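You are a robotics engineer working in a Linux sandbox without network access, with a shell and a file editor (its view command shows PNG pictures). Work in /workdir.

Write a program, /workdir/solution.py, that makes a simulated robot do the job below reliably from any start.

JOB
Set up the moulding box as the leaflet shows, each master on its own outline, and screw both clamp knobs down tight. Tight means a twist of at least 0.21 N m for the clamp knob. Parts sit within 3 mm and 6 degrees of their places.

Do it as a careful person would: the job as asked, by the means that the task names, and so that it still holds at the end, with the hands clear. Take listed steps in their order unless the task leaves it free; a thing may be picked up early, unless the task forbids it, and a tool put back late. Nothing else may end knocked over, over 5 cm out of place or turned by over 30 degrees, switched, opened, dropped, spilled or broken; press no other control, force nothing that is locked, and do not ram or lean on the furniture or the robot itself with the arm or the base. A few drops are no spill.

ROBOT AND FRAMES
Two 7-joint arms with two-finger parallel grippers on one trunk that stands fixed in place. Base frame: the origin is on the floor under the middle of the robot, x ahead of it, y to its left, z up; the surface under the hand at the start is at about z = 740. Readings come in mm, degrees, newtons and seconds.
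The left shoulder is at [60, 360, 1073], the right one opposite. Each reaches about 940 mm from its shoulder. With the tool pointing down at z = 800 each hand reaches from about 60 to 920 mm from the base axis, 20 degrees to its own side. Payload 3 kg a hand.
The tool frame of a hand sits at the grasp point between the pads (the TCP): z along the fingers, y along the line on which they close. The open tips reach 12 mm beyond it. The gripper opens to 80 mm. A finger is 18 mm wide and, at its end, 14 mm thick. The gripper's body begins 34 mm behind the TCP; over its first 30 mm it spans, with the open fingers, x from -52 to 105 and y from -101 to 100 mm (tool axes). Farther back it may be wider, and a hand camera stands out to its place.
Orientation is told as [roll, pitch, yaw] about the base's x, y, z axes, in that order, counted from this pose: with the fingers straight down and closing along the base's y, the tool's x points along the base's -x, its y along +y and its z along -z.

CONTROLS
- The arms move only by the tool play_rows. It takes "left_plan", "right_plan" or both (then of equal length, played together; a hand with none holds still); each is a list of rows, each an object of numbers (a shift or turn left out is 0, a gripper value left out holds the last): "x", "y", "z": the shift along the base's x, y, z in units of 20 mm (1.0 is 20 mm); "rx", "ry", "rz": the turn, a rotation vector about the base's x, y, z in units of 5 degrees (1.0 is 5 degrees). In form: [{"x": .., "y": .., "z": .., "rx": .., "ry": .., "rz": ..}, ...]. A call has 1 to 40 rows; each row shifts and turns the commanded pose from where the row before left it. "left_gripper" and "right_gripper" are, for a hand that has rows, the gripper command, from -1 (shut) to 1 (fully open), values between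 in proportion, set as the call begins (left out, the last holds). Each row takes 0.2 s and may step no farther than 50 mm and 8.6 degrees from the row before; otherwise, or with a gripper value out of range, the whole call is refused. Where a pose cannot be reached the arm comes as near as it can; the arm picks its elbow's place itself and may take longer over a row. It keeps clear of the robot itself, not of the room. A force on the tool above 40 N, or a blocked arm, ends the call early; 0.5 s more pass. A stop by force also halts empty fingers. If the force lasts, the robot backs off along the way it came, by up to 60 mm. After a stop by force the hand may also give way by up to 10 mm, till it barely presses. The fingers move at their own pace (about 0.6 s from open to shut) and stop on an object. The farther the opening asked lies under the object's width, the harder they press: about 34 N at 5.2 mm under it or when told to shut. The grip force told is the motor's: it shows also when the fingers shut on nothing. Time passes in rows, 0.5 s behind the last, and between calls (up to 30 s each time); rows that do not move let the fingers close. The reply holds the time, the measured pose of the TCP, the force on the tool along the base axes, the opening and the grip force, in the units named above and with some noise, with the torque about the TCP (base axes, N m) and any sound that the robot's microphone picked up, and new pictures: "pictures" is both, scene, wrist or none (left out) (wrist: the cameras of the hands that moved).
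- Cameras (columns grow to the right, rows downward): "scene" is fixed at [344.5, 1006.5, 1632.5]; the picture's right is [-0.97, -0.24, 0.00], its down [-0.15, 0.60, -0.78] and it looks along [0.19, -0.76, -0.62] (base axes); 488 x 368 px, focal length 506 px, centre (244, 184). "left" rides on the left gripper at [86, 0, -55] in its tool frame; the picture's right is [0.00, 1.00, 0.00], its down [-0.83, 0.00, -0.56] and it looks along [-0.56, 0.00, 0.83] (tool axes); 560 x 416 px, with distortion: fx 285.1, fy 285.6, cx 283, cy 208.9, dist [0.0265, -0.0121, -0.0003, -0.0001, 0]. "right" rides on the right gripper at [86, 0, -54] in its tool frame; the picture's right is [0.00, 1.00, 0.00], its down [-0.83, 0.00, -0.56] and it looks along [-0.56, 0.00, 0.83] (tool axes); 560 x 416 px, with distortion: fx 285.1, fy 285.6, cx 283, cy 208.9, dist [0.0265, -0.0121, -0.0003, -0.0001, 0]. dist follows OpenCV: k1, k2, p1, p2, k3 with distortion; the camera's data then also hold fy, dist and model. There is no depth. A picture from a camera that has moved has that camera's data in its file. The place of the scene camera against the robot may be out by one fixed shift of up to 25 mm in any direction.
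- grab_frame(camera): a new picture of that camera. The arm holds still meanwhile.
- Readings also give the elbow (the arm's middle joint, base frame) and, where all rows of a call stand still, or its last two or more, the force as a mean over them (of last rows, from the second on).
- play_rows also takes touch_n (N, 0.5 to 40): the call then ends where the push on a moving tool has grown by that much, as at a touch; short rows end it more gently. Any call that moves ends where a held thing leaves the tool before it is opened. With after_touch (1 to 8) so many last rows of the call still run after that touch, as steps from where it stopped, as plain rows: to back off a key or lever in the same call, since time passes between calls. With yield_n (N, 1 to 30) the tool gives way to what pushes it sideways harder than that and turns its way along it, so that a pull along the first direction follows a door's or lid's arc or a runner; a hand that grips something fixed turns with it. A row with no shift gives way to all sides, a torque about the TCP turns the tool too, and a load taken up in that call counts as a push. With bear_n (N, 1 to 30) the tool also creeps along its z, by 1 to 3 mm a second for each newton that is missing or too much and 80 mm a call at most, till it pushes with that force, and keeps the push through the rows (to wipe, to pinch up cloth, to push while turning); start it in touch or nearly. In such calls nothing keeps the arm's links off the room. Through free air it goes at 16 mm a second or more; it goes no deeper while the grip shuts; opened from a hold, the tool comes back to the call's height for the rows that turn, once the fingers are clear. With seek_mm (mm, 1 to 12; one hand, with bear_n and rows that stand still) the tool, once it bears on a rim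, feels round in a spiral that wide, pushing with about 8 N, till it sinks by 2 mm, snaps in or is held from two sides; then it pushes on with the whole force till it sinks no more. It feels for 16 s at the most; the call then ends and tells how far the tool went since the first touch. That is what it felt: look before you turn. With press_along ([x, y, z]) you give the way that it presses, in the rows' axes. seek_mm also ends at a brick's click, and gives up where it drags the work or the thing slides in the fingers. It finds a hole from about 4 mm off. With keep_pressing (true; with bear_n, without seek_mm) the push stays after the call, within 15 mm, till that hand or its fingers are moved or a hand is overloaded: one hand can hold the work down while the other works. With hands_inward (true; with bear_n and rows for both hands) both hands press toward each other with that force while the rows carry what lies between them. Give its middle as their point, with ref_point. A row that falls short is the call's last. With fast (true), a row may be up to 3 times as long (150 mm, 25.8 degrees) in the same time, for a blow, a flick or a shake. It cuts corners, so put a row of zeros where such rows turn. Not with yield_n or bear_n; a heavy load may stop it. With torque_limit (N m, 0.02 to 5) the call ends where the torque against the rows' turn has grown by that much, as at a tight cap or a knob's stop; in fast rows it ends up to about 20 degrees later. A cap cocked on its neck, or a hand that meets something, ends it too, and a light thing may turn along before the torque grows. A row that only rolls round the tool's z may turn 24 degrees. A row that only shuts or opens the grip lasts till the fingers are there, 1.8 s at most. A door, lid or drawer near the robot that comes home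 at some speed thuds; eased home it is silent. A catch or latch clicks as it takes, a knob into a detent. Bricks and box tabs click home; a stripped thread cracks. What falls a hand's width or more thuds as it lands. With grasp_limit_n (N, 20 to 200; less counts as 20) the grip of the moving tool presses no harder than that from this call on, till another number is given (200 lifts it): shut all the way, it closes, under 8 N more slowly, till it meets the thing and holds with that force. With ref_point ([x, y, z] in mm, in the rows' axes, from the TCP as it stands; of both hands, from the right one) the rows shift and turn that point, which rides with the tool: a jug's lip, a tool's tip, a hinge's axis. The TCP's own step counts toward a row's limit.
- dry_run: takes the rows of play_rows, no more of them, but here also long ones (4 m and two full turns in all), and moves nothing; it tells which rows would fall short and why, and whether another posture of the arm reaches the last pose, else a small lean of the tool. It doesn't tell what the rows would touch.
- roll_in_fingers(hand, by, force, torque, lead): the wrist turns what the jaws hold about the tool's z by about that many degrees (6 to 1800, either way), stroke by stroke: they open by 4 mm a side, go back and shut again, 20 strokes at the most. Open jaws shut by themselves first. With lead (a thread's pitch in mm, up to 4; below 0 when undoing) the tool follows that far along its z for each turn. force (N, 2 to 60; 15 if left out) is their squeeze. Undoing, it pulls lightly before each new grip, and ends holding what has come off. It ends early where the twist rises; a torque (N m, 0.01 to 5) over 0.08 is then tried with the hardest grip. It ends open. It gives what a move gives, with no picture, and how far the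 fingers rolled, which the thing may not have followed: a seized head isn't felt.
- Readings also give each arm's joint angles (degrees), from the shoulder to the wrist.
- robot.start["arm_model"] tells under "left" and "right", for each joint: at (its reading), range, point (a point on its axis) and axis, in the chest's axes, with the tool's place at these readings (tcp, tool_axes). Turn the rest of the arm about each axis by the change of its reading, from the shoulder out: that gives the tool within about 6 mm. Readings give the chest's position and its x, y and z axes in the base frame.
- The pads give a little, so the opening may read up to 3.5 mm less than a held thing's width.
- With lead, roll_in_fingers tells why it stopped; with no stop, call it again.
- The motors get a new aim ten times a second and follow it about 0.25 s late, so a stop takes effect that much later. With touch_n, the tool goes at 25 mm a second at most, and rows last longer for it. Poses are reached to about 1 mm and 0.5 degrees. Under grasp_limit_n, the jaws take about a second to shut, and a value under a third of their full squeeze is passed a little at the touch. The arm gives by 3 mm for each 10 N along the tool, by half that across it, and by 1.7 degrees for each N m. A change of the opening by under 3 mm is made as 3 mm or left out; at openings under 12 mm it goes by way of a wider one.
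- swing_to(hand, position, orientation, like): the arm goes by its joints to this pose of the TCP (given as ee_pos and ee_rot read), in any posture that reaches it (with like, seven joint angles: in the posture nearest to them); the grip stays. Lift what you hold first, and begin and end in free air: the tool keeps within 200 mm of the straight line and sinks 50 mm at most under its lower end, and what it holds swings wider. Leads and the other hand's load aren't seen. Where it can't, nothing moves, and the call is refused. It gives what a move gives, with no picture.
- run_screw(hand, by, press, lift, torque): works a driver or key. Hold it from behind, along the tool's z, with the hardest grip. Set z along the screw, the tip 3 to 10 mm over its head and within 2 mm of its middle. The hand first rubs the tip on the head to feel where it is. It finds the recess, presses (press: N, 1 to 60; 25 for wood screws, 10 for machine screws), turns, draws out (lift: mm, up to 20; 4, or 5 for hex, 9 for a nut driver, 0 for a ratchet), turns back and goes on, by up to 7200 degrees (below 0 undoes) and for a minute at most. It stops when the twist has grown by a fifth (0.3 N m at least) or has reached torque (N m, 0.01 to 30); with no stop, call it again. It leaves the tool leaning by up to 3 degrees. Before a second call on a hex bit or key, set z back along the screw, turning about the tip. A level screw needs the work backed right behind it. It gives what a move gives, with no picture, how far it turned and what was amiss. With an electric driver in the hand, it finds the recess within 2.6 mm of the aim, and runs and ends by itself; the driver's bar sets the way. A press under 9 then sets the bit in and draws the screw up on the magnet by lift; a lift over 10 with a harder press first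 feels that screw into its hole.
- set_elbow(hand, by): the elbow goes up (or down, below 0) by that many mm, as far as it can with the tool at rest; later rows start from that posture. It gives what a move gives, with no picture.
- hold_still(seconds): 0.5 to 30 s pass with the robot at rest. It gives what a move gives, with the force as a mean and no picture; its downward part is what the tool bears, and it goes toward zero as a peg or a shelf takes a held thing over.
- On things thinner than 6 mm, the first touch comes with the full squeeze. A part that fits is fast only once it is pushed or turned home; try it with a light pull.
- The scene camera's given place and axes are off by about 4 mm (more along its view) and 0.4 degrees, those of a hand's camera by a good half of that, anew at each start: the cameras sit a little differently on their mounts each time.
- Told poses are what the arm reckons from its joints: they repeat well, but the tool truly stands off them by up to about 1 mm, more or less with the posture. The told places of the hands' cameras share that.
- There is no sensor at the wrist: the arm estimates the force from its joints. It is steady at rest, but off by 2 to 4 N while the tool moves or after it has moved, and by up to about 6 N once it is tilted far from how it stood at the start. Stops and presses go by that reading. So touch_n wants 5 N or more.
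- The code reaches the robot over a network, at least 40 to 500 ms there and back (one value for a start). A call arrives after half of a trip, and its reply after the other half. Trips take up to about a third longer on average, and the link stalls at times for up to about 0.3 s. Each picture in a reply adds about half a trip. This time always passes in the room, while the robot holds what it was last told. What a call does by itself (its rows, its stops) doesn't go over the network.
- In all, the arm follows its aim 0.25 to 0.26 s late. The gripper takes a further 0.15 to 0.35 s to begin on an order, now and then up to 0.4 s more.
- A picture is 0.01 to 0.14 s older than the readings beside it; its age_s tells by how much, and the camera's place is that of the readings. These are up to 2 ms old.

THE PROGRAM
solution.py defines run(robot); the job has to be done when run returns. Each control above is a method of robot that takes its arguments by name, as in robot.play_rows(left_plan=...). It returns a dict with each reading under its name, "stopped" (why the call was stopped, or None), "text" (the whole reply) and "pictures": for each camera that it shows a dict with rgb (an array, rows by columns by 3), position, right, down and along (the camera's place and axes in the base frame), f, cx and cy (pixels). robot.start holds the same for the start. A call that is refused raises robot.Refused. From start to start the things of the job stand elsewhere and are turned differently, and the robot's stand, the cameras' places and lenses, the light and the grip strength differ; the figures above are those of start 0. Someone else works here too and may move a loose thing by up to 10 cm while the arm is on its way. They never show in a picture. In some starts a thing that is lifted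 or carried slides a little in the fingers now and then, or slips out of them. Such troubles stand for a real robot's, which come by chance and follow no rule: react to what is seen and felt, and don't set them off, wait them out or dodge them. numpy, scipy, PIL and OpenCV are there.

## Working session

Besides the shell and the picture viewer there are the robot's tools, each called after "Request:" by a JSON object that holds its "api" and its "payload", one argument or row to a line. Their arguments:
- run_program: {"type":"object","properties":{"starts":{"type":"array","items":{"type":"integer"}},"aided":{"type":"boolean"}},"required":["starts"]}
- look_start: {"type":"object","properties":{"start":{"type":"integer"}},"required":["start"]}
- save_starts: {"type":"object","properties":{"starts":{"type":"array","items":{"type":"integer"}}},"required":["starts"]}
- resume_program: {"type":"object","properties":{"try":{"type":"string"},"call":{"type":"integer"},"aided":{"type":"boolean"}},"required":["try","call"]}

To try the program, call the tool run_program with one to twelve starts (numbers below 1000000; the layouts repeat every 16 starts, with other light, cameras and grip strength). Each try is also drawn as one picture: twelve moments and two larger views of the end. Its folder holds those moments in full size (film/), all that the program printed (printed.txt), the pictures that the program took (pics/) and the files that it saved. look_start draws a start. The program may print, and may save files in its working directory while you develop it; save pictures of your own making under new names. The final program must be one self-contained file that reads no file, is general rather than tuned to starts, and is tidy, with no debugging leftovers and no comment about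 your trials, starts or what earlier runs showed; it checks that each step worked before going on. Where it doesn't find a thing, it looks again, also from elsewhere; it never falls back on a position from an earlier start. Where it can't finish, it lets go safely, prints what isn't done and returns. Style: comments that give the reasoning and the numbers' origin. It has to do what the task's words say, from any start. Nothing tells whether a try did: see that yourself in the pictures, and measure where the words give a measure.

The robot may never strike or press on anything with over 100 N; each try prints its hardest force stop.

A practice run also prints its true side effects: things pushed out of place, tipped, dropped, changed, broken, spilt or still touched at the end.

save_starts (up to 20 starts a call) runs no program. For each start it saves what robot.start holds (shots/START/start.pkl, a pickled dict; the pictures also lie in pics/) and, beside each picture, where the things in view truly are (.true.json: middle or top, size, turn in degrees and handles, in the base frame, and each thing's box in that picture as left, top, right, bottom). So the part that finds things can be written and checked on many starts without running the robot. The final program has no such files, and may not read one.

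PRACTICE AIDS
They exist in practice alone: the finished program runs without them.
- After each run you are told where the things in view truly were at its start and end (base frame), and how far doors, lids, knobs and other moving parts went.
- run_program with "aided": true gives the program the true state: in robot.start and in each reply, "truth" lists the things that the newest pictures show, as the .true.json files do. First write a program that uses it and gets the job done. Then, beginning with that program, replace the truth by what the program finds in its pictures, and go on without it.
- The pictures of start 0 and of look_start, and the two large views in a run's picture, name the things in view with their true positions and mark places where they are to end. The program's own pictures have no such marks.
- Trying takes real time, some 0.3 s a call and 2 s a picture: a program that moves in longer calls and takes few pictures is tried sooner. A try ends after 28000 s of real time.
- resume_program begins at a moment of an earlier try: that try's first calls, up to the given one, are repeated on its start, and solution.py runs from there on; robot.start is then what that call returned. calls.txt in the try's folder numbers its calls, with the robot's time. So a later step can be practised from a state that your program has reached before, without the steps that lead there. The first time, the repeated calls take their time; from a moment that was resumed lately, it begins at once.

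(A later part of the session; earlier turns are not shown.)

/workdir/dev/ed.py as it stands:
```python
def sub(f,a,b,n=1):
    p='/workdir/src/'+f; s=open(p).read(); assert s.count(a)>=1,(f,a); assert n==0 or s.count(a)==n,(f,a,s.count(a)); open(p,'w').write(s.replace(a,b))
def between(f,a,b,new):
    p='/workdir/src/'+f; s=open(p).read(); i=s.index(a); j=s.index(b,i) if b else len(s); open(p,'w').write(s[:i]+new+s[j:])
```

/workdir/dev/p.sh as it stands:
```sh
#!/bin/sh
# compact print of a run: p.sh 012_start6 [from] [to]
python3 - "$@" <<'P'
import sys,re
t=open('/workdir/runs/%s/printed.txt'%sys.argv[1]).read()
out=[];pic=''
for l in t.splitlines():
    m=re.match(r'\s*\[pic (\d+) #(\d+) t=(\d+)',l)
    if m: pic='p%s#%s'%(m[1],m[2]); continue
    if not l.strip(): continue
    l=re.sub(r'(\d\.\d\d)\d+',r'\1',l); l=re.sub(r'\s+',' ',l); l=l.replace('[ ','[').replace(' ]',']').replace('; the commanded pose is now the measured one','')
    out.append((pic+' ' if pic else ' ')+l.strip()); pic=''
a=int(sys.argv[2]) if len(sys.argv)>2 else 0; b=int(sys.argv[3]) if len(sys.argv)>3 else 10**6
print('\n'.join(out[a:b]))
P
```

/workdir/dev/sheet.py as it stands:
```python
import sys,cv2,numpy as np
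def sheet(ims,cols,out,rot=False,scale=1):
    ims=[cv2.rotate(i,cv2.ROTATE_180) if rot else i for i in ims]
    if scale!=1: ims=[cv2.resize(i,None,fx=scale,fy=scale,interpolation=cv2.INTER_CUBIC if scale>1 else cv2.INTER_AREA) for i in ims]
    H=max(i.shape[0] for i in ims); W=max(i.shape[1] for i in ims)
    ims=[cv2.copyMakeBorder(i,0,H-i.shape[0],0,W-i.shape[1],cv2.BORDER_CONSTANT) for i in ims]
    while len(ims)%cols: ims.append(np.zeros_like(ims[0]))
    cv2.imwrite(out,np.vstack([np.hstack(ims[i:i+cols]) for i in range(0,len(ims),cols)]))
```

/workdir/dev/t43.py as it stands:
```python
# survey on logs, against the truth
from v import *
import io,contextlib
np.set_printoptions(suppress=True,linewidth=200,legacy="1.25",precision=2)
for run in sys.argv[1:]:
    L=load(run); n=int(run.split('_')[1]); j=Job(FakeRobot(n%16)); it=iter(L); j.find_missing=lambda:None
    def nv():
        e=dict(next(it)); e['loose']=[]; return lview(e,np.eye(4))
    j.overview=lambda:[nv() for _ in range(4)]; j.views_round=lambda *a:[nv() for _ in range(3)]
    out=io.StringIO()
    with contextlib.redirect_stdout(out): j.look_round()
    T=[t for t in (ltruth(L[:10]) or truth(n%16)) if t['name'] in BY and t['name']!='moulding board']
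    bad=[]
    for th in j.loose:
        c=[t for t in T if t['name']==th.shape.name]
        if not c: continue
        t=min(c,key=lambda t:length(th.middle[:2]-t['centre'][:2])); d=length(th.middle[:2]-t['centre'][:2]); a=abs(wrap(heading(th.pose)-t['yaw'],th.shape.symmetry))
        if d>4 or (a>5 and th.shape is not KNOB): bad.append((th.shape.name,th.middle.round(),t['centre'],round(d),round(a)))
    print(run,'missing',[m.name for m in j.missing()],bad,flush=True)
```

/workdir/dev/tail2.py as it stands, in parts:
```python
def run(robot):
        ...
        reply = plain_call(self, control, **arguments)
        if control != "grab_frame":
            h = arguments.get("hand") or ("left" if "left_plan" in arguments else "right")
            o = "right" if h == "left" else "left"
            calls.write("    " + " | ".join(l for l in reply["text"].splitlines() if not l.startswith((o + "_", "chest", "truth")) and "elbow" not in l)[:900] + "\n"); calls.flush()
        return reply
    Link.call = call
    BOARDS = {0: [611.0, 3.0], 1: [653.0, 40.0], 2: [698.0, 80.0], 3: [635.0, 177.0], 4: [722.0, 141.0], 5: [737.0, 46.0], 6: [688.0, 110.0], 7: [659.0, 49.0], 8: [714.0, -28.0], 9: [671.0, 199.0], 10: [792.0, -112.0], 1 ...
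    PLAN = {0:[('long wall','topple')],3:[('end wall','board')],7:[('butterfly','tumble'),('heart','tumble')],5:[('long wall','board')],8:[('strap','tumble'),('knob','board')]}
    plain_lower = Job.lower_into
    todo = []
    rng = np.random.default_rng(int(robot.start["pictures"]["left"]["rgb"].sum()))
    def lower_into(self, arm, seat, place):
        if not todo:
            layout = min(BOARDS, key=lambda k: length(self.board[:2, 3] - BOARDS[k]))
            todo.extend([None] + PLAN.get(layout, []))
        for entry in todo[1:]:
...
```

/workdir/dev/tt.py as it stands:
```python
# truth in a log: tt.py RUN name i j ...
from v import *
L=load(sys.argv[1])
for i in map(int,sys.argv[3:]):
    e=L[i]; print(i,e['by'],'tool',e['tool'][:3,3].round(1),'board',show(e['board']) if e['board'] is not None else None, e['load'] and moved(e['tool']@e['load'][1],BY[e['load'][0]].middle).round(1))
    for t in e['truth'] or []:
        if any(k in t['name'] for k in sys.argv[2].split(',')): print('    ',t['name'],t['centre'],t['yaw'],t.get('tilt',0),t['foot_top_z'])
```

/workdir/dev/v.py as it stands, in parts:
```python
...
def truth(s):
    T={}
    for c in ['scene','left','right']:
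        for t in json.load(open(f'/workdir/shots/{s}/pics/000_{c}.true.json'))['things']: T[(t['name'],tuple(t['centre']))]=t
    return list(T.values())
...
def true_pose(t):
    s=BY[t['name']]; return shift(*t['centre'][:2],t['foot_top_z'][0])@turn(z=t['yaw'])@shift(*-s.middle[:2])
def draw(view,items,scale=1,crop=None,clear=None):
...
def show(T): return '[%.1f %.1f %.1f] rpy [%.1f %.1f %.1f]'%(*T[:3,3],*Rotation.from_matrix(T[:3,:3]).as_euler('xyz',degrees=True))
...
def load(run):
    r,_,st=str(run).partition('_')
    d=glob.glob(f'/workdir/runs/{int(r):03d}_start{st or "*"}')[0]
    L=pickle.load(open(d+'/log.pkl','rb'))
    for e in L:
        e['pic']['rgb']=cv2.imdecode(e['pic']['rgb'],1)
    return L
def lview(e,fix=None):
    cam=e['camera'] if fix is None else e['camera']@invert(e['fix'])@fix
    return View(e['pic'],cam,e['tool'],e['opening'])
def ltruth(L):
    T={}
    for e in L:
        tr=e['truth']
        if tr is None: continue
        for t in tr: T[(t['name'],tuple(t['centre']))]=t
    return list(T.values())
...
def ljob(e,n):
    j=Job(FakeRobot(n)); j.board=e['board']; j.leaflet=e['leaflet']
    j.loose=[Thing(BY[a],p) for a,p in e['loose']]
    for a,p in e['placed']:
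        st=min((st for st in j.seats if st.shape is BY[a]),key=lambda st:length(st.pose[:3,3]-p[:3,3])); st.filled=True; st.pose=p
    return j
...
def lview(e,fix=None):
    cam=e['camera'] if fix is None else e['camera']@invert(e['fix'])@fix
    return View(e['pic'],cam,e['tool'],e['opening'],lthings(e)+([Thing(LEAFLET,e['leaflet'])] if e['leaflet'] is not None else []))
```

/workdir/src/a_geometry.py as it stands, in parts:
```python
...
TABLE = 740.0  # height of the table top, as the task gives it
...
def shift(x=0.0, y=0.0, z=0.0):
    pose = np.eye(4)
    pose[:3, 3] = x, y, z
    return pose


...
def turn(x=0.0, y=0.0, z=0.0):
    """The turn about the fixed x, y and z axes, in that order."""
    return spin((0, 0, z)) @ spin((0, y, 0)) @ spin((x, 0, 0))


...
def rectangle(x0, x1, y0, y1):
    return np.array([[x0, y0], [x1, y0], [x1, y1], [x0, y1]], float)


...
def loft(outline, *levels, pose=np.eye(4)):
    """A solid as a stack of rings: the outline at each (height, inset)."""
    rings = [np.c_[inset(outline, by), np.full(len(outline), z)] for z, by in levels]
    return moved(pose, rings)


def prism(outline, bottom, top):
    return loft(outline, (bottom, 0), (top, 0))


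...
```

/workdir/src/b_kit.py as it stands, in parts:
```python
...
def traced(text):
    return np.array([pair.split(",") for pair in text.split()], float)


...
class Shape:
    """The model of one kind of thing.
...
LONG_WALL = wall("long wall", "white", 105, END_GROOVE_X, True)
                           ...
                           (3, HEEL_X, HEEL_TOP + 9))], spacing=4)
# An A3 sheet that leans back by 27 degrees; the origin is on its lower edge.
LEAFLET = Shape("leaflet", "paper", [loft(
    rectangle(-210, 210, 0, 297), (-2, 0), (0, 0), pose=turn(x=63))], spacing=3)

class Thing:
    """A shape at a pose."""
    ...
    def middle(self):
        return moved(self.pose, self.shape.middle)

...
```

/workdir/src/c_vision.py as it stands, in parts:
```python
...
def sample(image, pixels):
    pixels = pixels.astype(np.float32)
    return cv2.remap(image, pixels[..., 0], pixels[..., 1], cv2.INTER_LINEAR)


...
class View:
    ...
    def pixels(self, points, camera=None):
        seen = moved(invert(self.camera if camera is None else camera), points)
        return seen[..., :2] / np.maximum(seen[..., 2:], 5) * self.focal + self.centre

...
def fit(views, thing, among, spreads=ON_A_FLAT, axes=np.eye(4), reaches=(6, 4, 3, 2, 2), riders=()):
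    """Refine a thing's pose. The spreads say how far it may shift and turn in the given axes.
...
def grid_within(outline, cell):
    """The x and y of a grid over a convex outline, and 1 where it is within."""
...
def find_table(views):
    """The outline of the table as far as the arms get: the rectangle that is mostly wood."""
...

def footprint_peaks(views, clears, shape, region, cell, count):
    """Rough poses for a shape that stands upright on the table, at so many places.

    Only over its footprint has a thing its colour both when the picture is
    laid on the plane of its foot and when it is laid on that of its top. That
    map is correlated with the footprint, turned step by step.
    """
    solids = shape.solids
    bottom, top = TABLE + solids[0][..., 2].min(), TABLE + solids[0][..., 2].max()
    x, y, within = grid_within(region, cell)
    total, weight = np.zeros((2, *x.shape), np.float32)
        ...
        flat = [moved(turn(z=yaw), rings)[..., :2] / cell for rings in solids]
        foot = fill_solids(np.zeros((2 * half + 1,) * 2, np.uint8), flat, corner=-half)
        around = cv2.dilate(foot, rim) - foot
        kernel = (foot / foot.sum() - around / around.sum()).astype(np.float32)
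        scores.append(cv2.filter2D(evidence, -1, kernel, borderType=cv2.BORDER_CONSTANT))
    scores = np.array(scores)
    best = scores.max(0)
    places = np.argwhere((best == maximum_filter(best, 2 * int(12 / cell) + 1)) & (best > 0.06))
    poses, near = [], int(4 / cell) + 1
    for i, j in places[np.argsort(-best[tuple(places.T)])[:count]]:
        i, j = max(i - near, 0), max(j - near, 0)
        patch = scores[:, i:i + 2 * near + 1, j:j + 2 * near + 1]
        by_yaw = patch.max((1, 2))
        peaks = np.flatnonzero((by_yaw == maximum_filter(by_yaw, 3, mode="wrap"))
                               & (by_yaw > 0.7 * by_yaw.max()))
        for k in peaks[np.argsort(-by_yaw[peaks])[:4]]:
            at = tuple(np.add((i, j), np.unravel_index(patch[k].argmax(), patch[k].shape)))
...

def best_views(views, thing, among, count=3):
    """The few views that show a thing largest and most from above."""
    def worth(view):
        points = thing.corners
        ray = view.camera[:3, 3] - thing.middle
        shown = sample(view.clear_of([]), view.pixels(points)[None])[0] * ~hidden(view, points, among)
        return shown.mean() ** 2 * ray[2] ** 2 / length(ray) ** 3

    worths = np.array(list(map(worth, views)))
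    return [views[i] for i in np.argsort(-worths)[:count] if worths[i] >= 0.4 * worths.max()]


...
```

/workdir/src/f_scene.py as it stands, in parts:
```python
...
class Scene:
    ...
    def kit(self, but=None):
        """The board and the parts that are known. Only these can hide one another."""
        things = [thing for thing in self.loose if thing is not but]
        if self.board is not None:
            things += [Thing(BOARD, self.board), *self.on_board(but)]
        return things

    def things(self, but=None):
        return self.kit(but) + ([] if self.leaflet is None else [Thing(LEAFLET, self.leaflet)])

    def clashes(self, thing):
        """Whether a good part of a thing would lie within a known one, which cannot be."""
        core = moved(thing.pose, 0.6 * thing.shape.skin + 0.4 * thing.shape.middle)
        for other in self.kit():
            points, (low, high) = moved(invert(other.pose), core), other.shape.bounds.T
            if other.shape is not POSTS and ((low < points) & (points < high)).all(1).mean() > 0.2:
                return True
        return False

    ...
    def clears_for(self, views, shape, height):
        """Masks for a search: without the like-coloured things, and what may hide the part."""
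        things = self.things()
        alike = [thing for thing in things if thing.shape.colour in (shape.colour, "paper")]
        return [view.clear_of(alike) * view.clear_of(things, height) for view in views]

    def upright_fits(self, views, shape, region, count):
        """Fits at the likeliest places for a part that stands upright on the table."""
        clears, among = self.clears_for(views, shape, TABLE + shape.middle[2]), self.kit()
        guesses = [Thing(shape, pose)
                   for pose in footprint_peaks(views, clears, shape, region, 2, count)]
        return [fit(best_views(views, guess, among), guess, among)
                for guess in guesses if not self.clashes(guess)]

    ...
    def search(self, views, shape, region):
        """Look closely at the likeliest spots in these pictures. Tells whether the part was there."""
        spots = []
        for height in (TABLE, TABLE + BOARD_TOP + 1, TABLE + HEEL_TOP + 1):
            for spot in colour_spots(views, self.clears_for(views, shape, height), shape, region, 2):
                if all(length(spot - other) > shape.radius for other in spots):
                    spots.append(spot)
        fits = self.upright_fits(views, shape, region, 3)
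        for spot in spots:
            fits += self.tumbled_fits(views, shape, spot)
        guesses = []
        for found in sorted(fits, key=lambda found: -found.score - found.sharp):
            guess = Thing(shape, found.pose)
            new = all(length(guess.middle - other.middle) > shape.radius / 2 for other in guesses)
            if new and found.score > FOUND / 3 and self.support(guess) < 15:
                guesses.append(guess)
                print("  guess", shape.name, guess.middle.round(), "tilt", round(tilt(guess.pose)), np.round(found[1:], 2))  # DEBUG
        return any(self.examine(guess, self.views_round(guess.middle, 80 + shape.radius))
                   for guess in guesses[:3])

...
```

View /tmp/a.png

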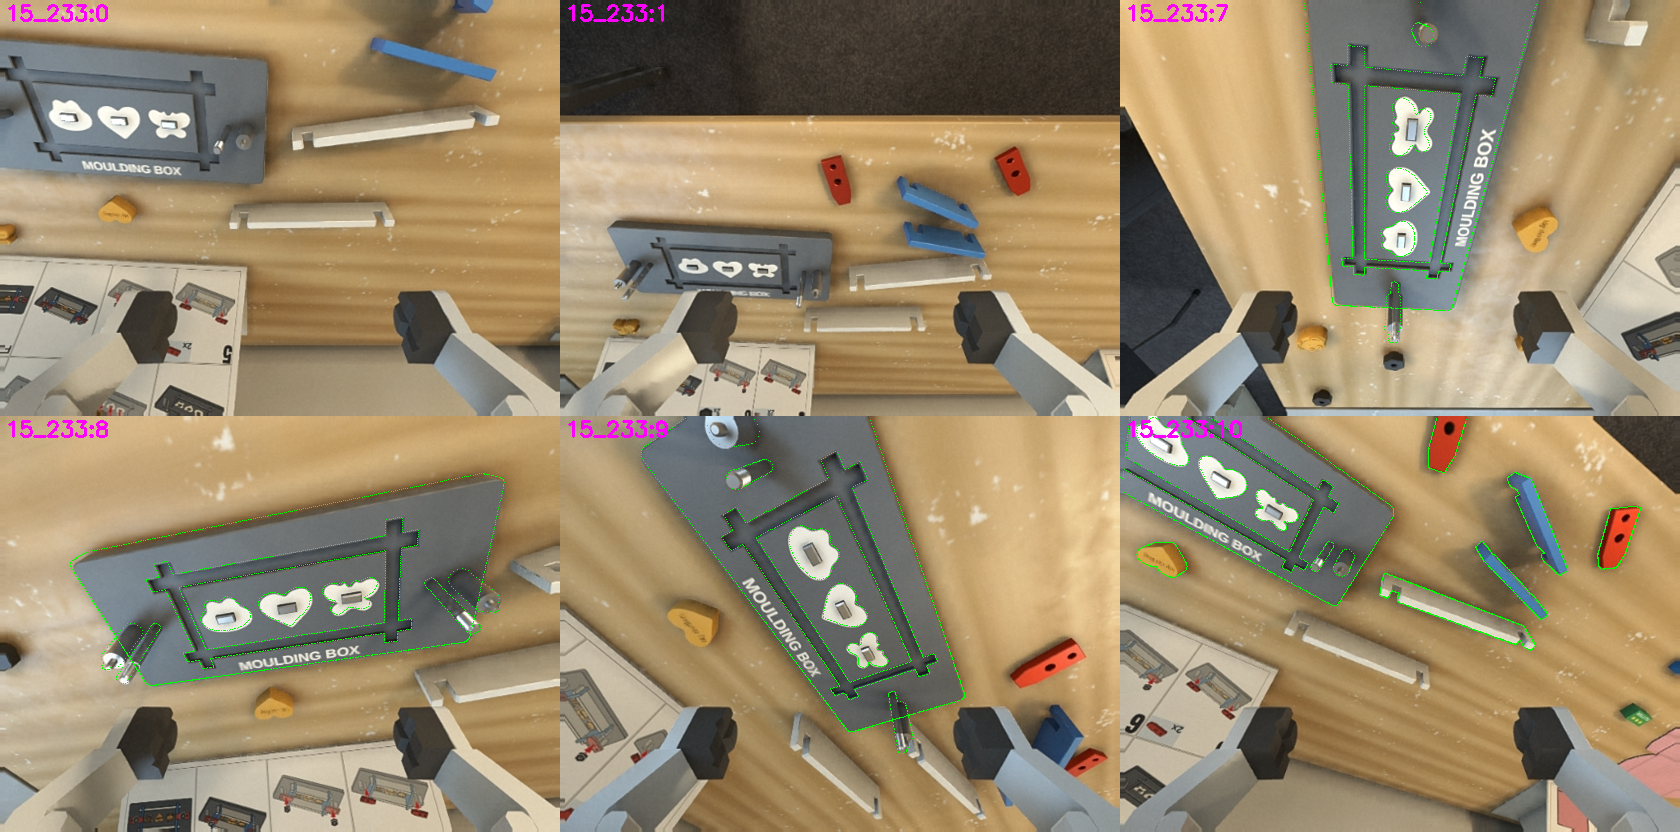

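```bash
cd /workdir/dev; export OMP_NUM_THREADS=1; cat > t44.py <<'E'
from v import *
np.set_printoptions(suppress=True,linewidth=200,legacy="1.25",precision=2)
run=sys.argv[1]; L=load(run); ims=[]
for i in map(int,sys.argv[2].split(',')):
    v=lview(L[i]); ims.append(cv2.cvtColor((v.colours[sys.argv[3]]*255).astype(np.uint8),cv2.COLOR_GRAY2BGR))
sheet(ims,3,'/tmp/a.png')
E
python3 t44.py 15_233 0,1,7,8,9,10 white
python3 - <<'E'
from v import *
np.set_printoptions(suppress=True,linewidth=200,legacy="1.25",precision=2)
L=load('15_233')
j=ljob(L[10],9)
views=[lview(L[i]) for i in range(10)]
j.table=find_table(views[:4]); print(j.table)
t=[t for t in ltruth(L[:10]) if t['name']=='long wall'][1]
th=Thing(LONG_WALL,true_pose(t))
bv=best_views(views,th,j.kit()); print([views.index(b) for b in bv])
f=fit(bv,th,j.kit()); print(show(f.pose),f[1:])
for i in (0,1,9):
    f=fit([views[i]],th,j.kit()); print(i,show(f.pose),f[1:])
for f in j.upright_fits(views,LONG_WALL,j.table,6): print(show(f.pose),np.round(f[1:],2))
v=views[0]
log=np.log(cv2.GaussianBlur(v.image,(0,0),0.6)+4)
for name,(x,y) in dict(side=(310,212),top=(310,224),wood=(310,190),wood2=(310,240),side1=(400,122),top1=(400,131)).items():
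    p=log[y,x]; print(name,v.image[y,x],round(p[0]-p[1],2),round(p[1]-p[2],2),round(p.mean(),2))
E
```

```text
[[ 450. -274.]
 [1014. -274.]
 [1014.  716.]
 [ 450.  716.]]
[0]
[796.2 416.1 740.0] rpy [-0.0 0.0 -88.8] (0.9345319842956059, 0.6909865672857023, 754.2972278549797)
0 [796.2 416.1 740.0] rpy [-0.0 0.0 -88.8] (0.9345319842956059, 0.6909865672857023, 754.2972278549797)
1 [797.5 415.9 740.0] rpy [0.0 0.0 -89.2] (0.8973365979967527, 0.05890926537748409, 601.4751605490121)
9 [796.6 415.8 740.0] rpy [-0.0 0.0 -88.8] (0.9354621763908949, 0.6587332279855792, 614.1702197005773)
[982.6 -87.5 740.0] rpy [0.0 -0.0 12.5] [  0.47   0.37 552.09]
[962.9 -91.5 740.0] rpy [0.0 -0.0 13.5] [  0.43   0.25 273.86]
[972.9 -99.7 740.0] rpy [0.0 -0.0 175.7] [  0.43   0.38 428.46]
[914.0 -103.4 740.0] rpy [0.0 -0.0 13.7] [  0.35   0.23 285.81]
[935.9 -96.9 740.0] rpy [-0.0 0.0 -4.2] [  0.36   0.29 479.17]
[914.3 -103.3 740.0] rpy [0.0 0.0 13.7] [  0.34   0.24 292.66]
[935.9 -97.0 740.0] rpy [0.0 -0.0 175.8] [  0.36   0.3  462.63]
side [166. 153. 124.] 0.08 0.2 5.01
top [224. 220. 203.] 0.02 0.08 5.39
wood [157. 127.  84.] 0.21 0.4 4.81
wood2 [162. 128.  80.] 0.23 0.46 4.81
side1 [168.97 155.18 132.71] 0.08 0.16 5.05
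top1 [231.52 224.42 205.91] 0.03 0.09 5.41
```

View /tmp/a.png

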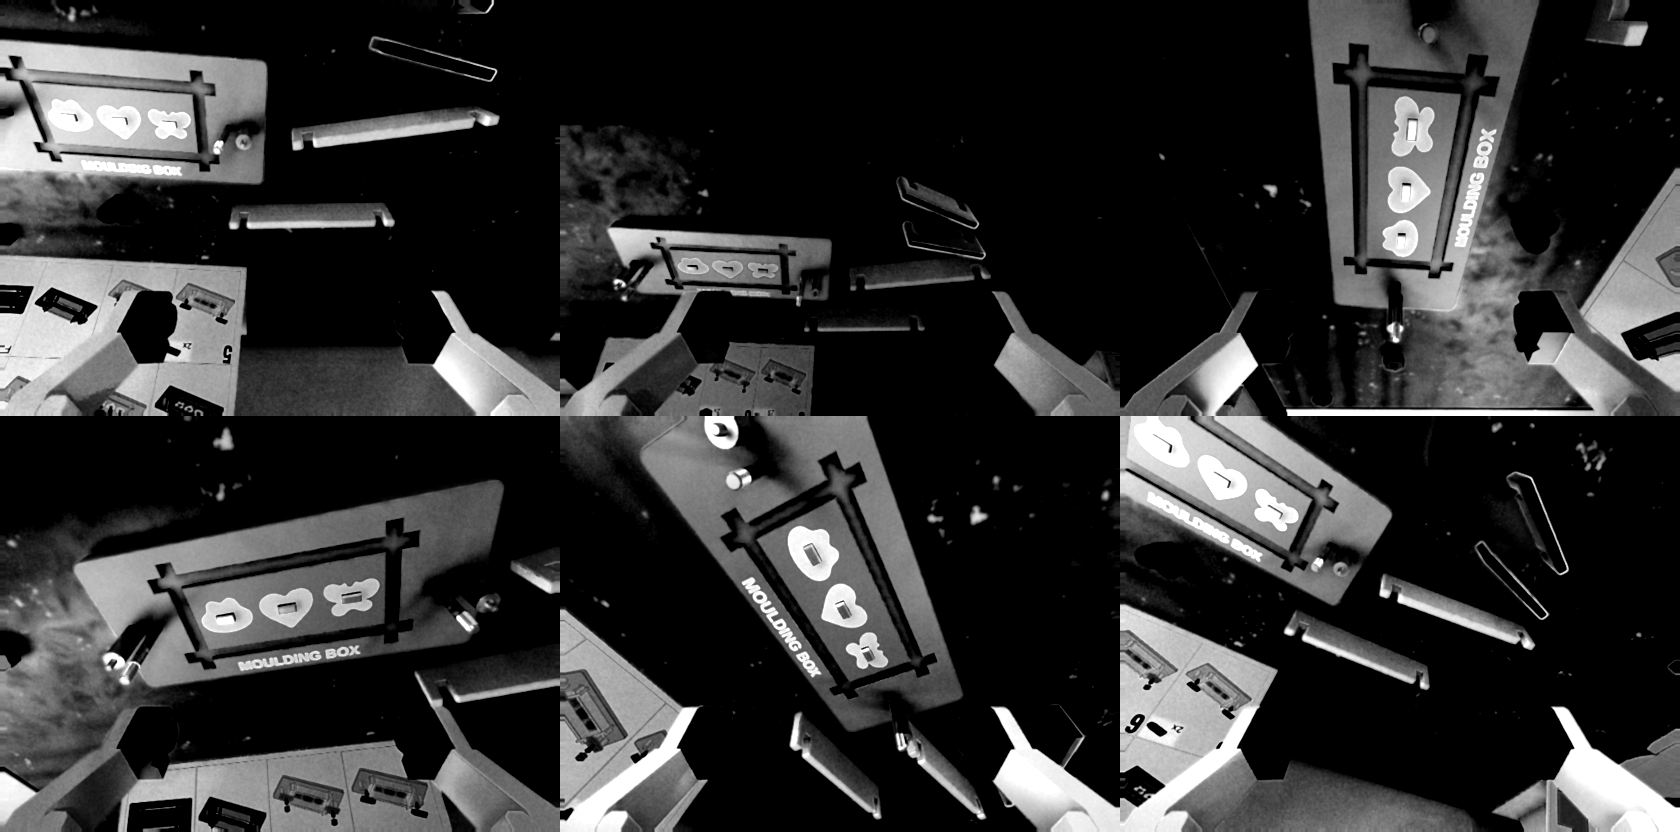

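```bash
cd /workdir/dev; export OMP_NUM_THREADS=1; cat > t45.py <<'E'
from v import *
np.set_printoptions(suppress=True,linewidth=200,legacy="1.25",precision=2)
L=load('15_233')
j=ljob(L[10],9)
views=[lview(L[i]) for i in range(10)]
j.table=find_table(views[:4]); shape=LONG_WALL
clears=j.clears_for(views,shape,TABLE+shape.middle[2])
solids = shape.solids
bottom, top = TABLE + solids[0][..., 2].min(), TABLE + solids[0][..., 2].max()
x, y, within = grid_within(j.table, 2)
total, weight = np.zeros((2, *x.shape), np.float32)
for view, clear in zip(views, clears):
    levels = [view.pixels(np.dstack([x, y, np.full(x.shape, z)])) for z in np.linspace(0.9 * bottom + 0.1 * top, top - 1, 3)]
    shown = np.min([sample(clear, at) for at in levels], 0)
    total += shown * np.min([sample(view.colours[shape.colour], at) for at in levels], 0)
    weight += shown
ev=within*total/np.maximum(weight,.5)
ims=[cv2.cvtColor(cv2.resize((a*255).clip(0,255).astype(np.uint8).T[::-1,::-1],(560,416)),cv2.COLOR_GRAY2BGR) for a in (ev,weight/6)]
for i in (2,3,4,5):
    ims.append(draw(views[i],[(LEAFLET,j.leaflet)],clear=clears[i]))
sheet(ims,3,'/tmp/a.png')
E
python3 t45.py
```

```text
(no output)
```

View /tmp/a.png

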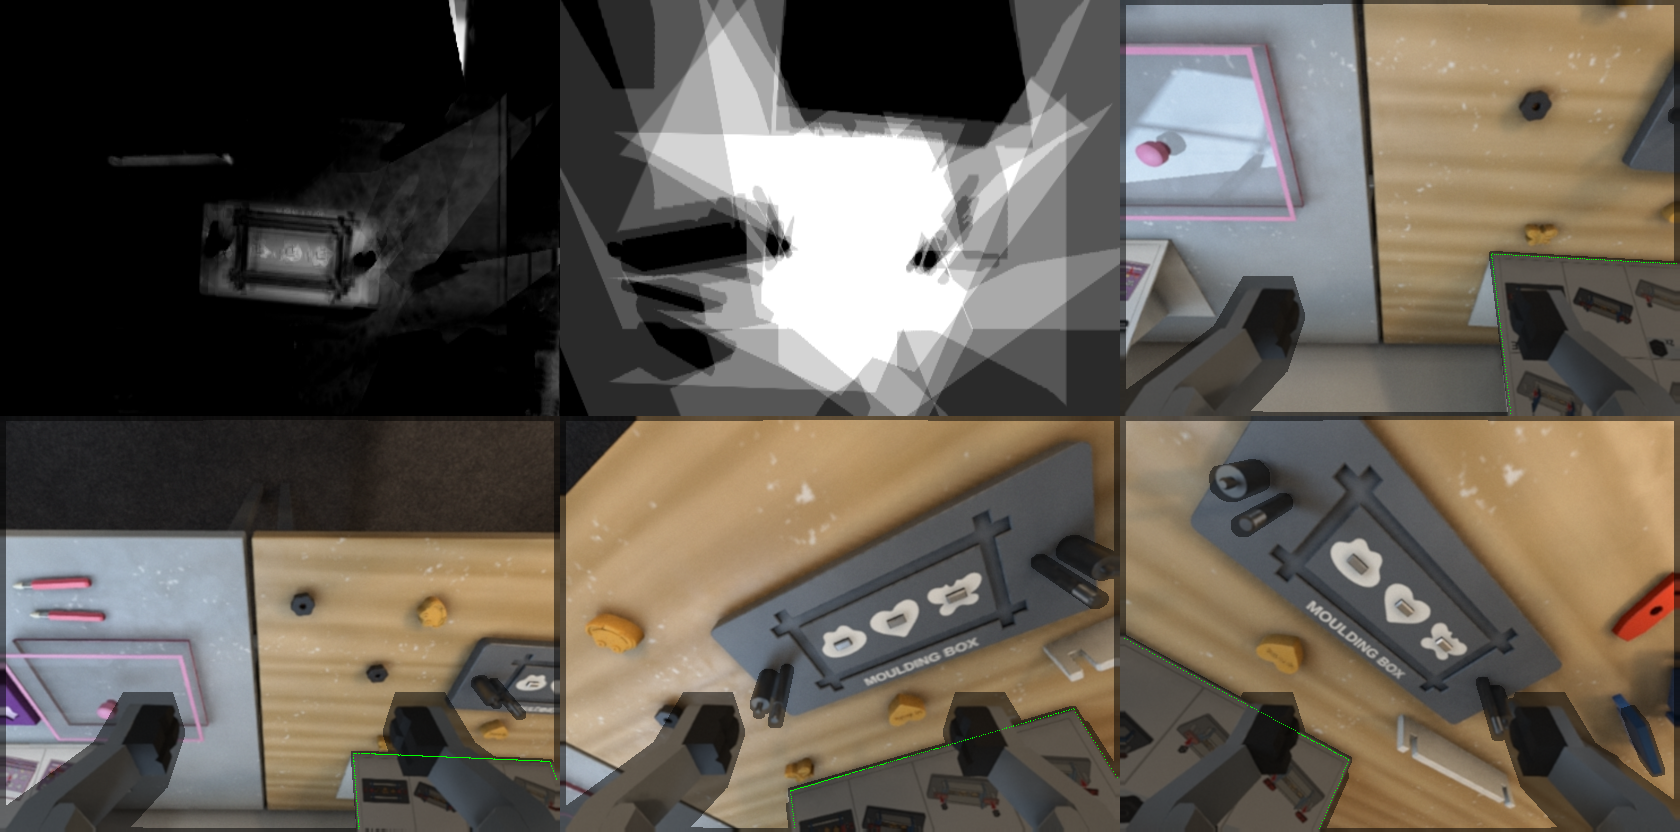

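```bash
cd /workdir/dev; export OMP_NUM_THREADS=1; python3 - <<'E'
from v import *
for s in (0,1,5,9):
    for t in truth(s):
        if t['name']=='leaflet': print(s,t)
E
python3 - <<'E'
import sys; sys.path.insert(0,'/workdir/dev')
from v import *
L=load('15_233')
ims=[]
W=Shape("leaflet","paper",[loft(traced("0,0 193,0 135,265"),(-210,0),(210,0),pose=np.array([[0,0,1,0],[1,0,0,0],[0,1,0,0],[0,0,0,1.]]))],spacing=3)
for i in (2,0,17,18,19,22):
    ims.append(draw(lview(L[i]),[(W,L[10]['leaflet'])]))
sheet(ims,3,'/tmp/a.png')
E
```

```text
1 {'name': 'leaflet', 'centre': [895.0, 78.0, 873.0], 'size': [420.0, 193.0, 265.0], 'yaw': -81.0, 'tilt': 0, 'foot_top_z': [740.0, 1005.0], 'box': [342, 216, 567, 419]}
```

View /tmp/a.png

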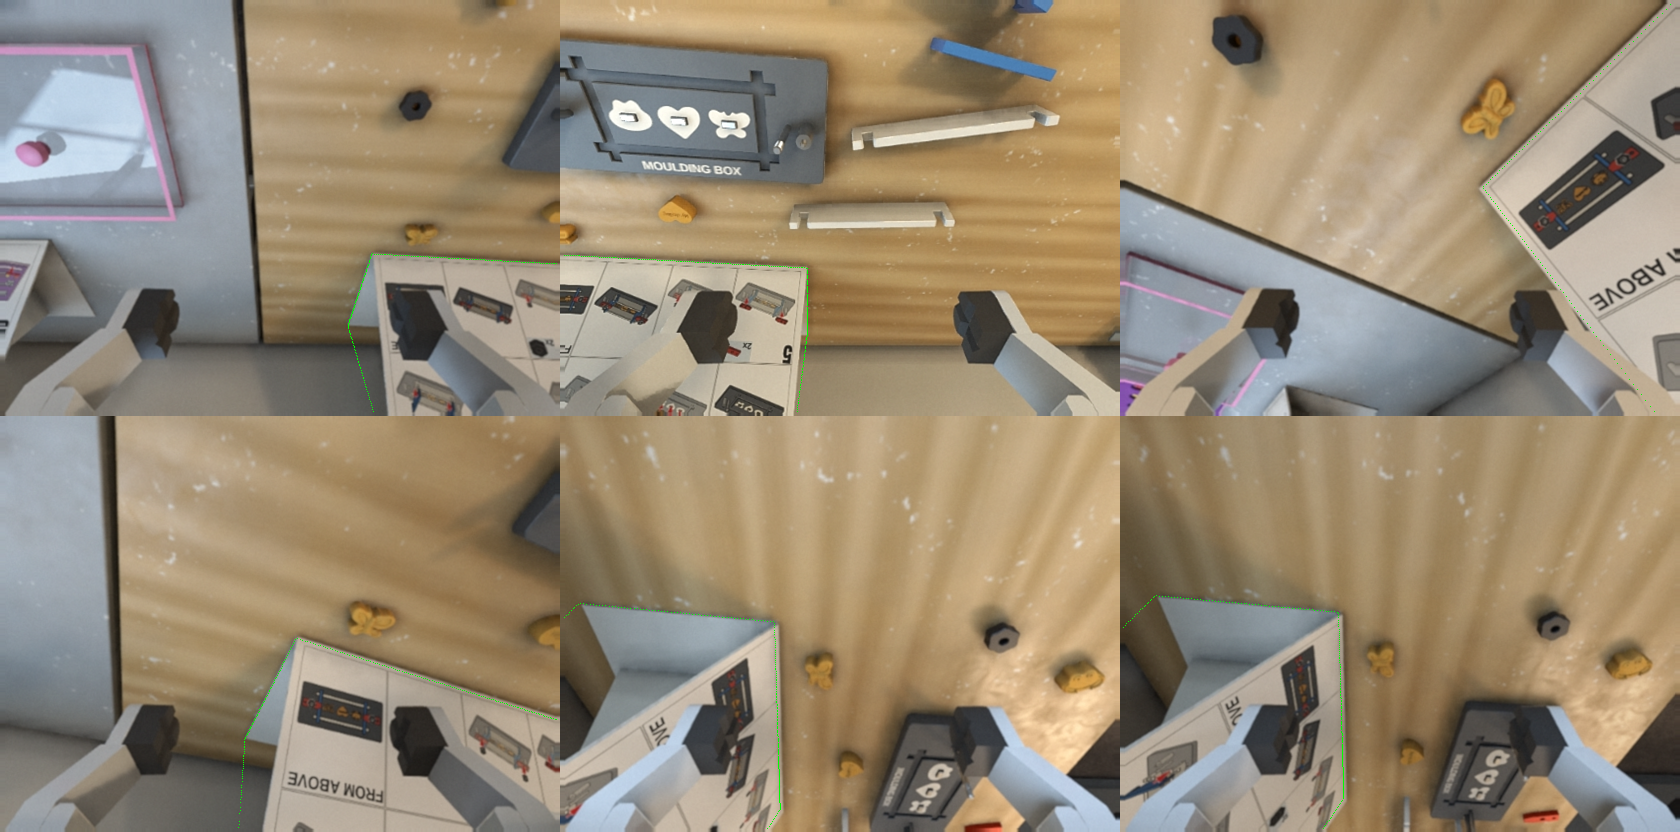

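```bash
cd /workdir/dev; export OMP_NUM_THREADS=1; cat ed.py; python3 - <<'E'
from ed import *
sub('b_kit.py','''# An A3 sheet that leans back by 27 degrees; the origin is on its lower edge.
LEAFLET = Shape("leaflet", "paper", [loft(
    rectangle(-210, 210, 0, 297), (-2, 0), (0, 0), pose=turn(x=63))], spacing=3)''',
'''# An A3 sheet that leans back by 27 degrees over a flat foot; the origin is on its lower edge.
LEAFLET = Shape("leaflet", "paper", [
    loft(rectangle(-210, 210, 0, 297), (-2, 0), (0, 0), pose=turn(x=63)),
    prism(rectangle(-210, 210, 2, 193), 0, 2)], spacing=3)''')
sub('c_vision.py','''def footprint_peaks(views, clears, shape, region, cell, count):
    """Rough poses for a shape that stands upright on the table, at so many places.
''','''def footprint_peaks(views, clears, shape, region, cell, count, possible=lambda pose: True):
    """Rough poses for a shape that stands upright on the table, at so many possible places.
''')
between('c_vision.py','''    poses, near = [], int(4 / cell) + 1''','''def best_views(''','''    found, near = [], int(4 / cell) + 1
    for i, j in places[np.argsort(-best[tuple(places.T)])]:
        i, j = max(i - near, 0), max(j - near, 0)
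        patch = scores[:, i:i + 2 * near + 1, j:j + 2 * near + 1]
        by_yaw = patch.max((1, 2))
        peaks = np.flatnonzero((by_yaw == maximum_filter(by_yaw, 3, mode="wrap"))
                               & (by_yaw > 0.7 * by_yaw.max()))
        poses = []
        for k in peaks[np.argsort(-by_yaw[peaks])[:4]]:
            at = tuple(np.add((i, j), np.unravel_index(patch[k].argmax(), patch[k].shape)))
            poses.append(shift(x[at], y[at], TABLE) @ turn(z=yaws[k]))
        if any(map(possible, poses)):
            found.append(filter(possible, poses))
        if len(found) == count:
            break
    return list(itertools.chain(*found))


''')
sub('f_scene.py','''        guesses = [Thing(shape, pose)
                   for pose in footprint_peaks(views, clears, shape, region, 2, count)]
        return [fit(best_views(views, guess, among), guess, among)
                for guess in guesses if not self.clashes(guess)]''','''        guesses = [Thing(shape, pose) for pose in footprint_peaks(
            views, clears, shape, region, 2, count, lambda pose: not self.clashes(Thing(shape, pose)))]
        return [fit(best_views(views, guess, among), guess, among) for guess in guesses]''')
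sub('f_scene.py','''        for other in self.kit():
            points,''','''        for other in self.things():
            points,''')
sub('f_scene.py','fits = self.upright_fits(views, shape, region, 3)','fits = self.upright_fits(views, shape, region, 8)')
E
sed -n '/^def footprint_peaks/,/^def best_views/p' ../src/c_vision.py | tail -30; cd ..; ./build.sh dev/tail.py; cd dev; time python3 t43.py 15_233
```

```text
def sub(f,a,b,n=1):
    p='/workdir/src/'+f; s=open(p).read(); assert s.count(a)>=1,(f,a); assert n==0 or s.count(a)==n,(f,a,s.count(a)); open(p,'w').write(s.replace(a,b))
def between(f,a,b,new):
    p='/workdir/src/'+f; s=open(p).read(); i=s.index(a); j=s.index(b,i) if b else len(s); open(p,'w').write(s[:i]+new+s[j:])
    rim = cv2.getStructuringElement(cv2.MORPH_ELLIPSE, (2 * int(6 / cell) + 1,) * 2)
    scores = []
    for yaw in yaws:
        flat = [moved(turn(z=yaw), rings)[..., :2] / cell for rings in solids]
        foot = fill_solids(np.zeros((2 * half + 1,) * 2, np.uint8), flat, corner=-half)
        around = cv2.dilate(foot, rim) - foot
        kernel = (foot / foot.sum() - around / around.sum()).astype(np.float32)
        scores.append(cv2.filter2D(evidence, -1, kernel, borderType=cv2.BORDER_CONSTANT))
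    scores = np.array(scores)
    best = scores.max(0)
    places = np.argwhere((best == maximum_filter(best, 2 * int(12 / cell) + 1)) & (best > 0.06))
    found, near = [], int(4 / cell) + 1
    for i, j in places[np.argsort(-best[tuple(places.T)])]:
        i, j = max(i - near, 0), max(j - near, 0)
        patch = scores[:, i:i + 2 * near + 1, j:j + 2 * near + 1]
        by_yaw = patch.max((1, 2))
        peaks = np.flatnonzero((by_yaw == maximum_filter(by_yaw, 3, mode="wrap"))
                               & (by_yaw > 0.7 * by_yaw.max()))
        poses = []
        for k in peaks[np.argsort(-by_yaw[peaks])[:4]]:
            at = tuple(np.add((i, j), np.unravel_index(patch[k].argmax(), patch[k].shape)))
            poses.append(shift(x[at], y[at], TABLE) @ turn(z=yaws[k]))
        if any(map(possible, poses)):
            found.append(filter(possible, poses))
        if len(found) == count:
            break
    return list(itertools.chain(*found))


def best_views(views, thing, among, count=3):
15_233 missing [] []
real	0m18.021s
user	0m17.803s
sys	0m0.502s
```

```bash
cd /workdir; dev/p.sh 015_start232 | grep -n -i "knob" | head -40
```

```text
10: found 0.75 clamp knob [628.9 -259. 748.5] 46.0 [0.92 0.92 316.56]
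12: found 0.75 clamp knob [570. -264.5 748.5] 47.6 [0.91 0.91 258.98]
150:p62#283 take clamp knob right cost 1.7 lean 0 [-0. 0.2 0.] [-0. -0. 0.3] [0.93 0.92 312.03]
152: SABOTAGE ('knob', 'board')
153: Trouble: the clamp knob slipped out of the fingers.
154:p65#298 guess clamp knob [691. -53. 779.] tilt 17 [0.51 0.5 133.73]
155: guess clamp knob [650. -173. 751.] tilt 77 [0.51 0.4 156.06]
156: guess clamp knob [671. -152. 796.] tilt 11 [0.44 0.34 353.47]
160: examined clamp knob [688.5 -50.8 776.5] tilt 90 -141 [0.5 0.47 286.55] support 0.0
164: examined clamp knob [659.8 -178.1 751.7] tilt 77 -152 [0.34 0.28 275.95] support 0.0
168: examined clamp knob [677.3 -150.5 795.1] tilt 13 -52 [0.28 0.21 684.84] support 0.0
169:p81#345 guess clamp knob [653. -177. 760.] tilt 93 [0.53 0.42 108.62]
170: guess clamp knob [700. 675. 740.] tilt 43 [0.55 0.37 284.69]
171: guess clamp knob [980. -234. 749.] tilt 0 [0.42 0.39 436.96]
172: guess clamp knob [685. -143. 787.] tilt 11 [0.3 0.19 223.65]
173: guess clamp knob [703. -140. 755.] tilt 49 [0.19 0.18 55.13]
177: examined clamp knob [658.3 -175.2 755.7] tilt 166 -33 [0.4 0.3 265.22] support 0.0
181: examined clamp knob [701.6 677.5 752.6] tilt 121 98 [0.41 0.04 693.32] support 4.0
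185: examined clamp knob [973.4 -235.9 755.9] tilt 90 147 [0.17 0.07 618.02] support 0.0
195:p94#386 take clamp knob right cost 1.6 lean 0 [-0.1 -0.5 0.] [0. -0. 0.9] [0.93 0.93 308.12]
206: placed clamp knob [-0.03 -1.51 1.06] [0.9 0.3 0.2] [0.87 0.78 301.51]
211:p105#434 guess clamp knob [710. 82. 756.] tilt 54 [0.5 0.47 99.87]
212: guess clamp knob [696. -135. 758.] tilt 83 [0.39 0.39 57.83]
213: guess clamp knob [668. -480. 751.] tilt 130 [0.43 0.34 267.34]
214: guess clamp knob [693. 89. 794.] tilt 37 [0.37 0.33 202.47]
215: guess clamp knob [689. -144. 783.] tilt 39 [0.35 0.29 322.02]
216: guess clamp knob [440. -81. 748.] tilt 0 [0.35 0.24 362.56]
220: examined clamp knob [710.3 82.2 771.4] tilt 60 22 [0.35 0.27 189.19] support 0.0
224: examined clamp knob [701.8 -138. 762.8] tilt 65 -126 [0.51 0.48 131.91] support 0.0
228: examined clamp knob [693.1 -486.4 755.3] tilt 90 -4 [0.23 0.07 663.19] support 0.0
229: Trouble: the clamp knob is not to be found.
230:p117#469 placed clamp knob [0.41 -1. -1.43] [-0. 1.2 42.6] [0.82 0.77 652.15]
240:p124#493 guess clamp knob [717. 78. 753.] tilt 69 [0.55 0.54 89.1]
241: guess clamp knob [1001. -241. 755.] tilt 90 [0.56 0.29 137.81]
242: guess clamp knob [980. -238. 749.] tilt 0 [0.43 0.37 457.67]
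243: guess clamp knob [652. -179. 755.] tilt 90 [0.44 0.36 158.42]
244: guess clamp knob [675. -153. 800.] tilt 15 [0.32 0.27 333.26]
245: guess clamp knob [697. -139. 757.] tilt 50 [0.25 0.21 83.38]
249: examined clamp knob [714.1 79.4 764.2] tilt 59 25 [0.38 0.32 202.9] support 0.0
253: examined clamp knob [993. -236.7 752.8] tilt 26 45 [0.31 0.12 557.41] support 1.2
```

```bash
cd /workdir/dev; export OMP_NUM_THREADS=1; python3 - <<'E'
from v import *
L=load('15_232'); ims=[]
for i in (63,64,65,69,70,71):
    v=lview(L[i]); ims.append(draw(v,[],2,(np.array([652,-169,768.]),100)))
for i in (63,64,65,69,70,71):
    v=lview(L[i]); v.image=np.dstack([v.colours['black']*255]*3); ims.append(draw(v,[],2,(np.array([652,-169,768.]),100)))
ims=[cv2.resize(i,(280,280)) for i in ims]
sheet(ims,6,'/tmp/a.png')
E
python3 tt.py 15_232 knob 63 71
```

```text
63 views_round tool [ 657.4 -117.   970.7] board [713.8 -30.6 740.4] rpy [-0.0 0.0 -93.3] None
     clamp knob [653.0, -169.0, 768.0] 63.0 180 [759.0, 776.0]
     clamp knob [629.0, -259.0, 748.0] -133.0 0 [740.0, 757.0]
71 views_round tool [ 650.2 -174.4  883.8] board [713.8 -30.6 740.4] rpy [-0.0 0.0 -93.3] None
     clamp knob [653.0, -169.0, 768.0] 63.0 180 [759.0, 776.0]
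     clamp knob [629.0, -259.0, 748.0] -133.0 0 [740.0, 757.0]
```

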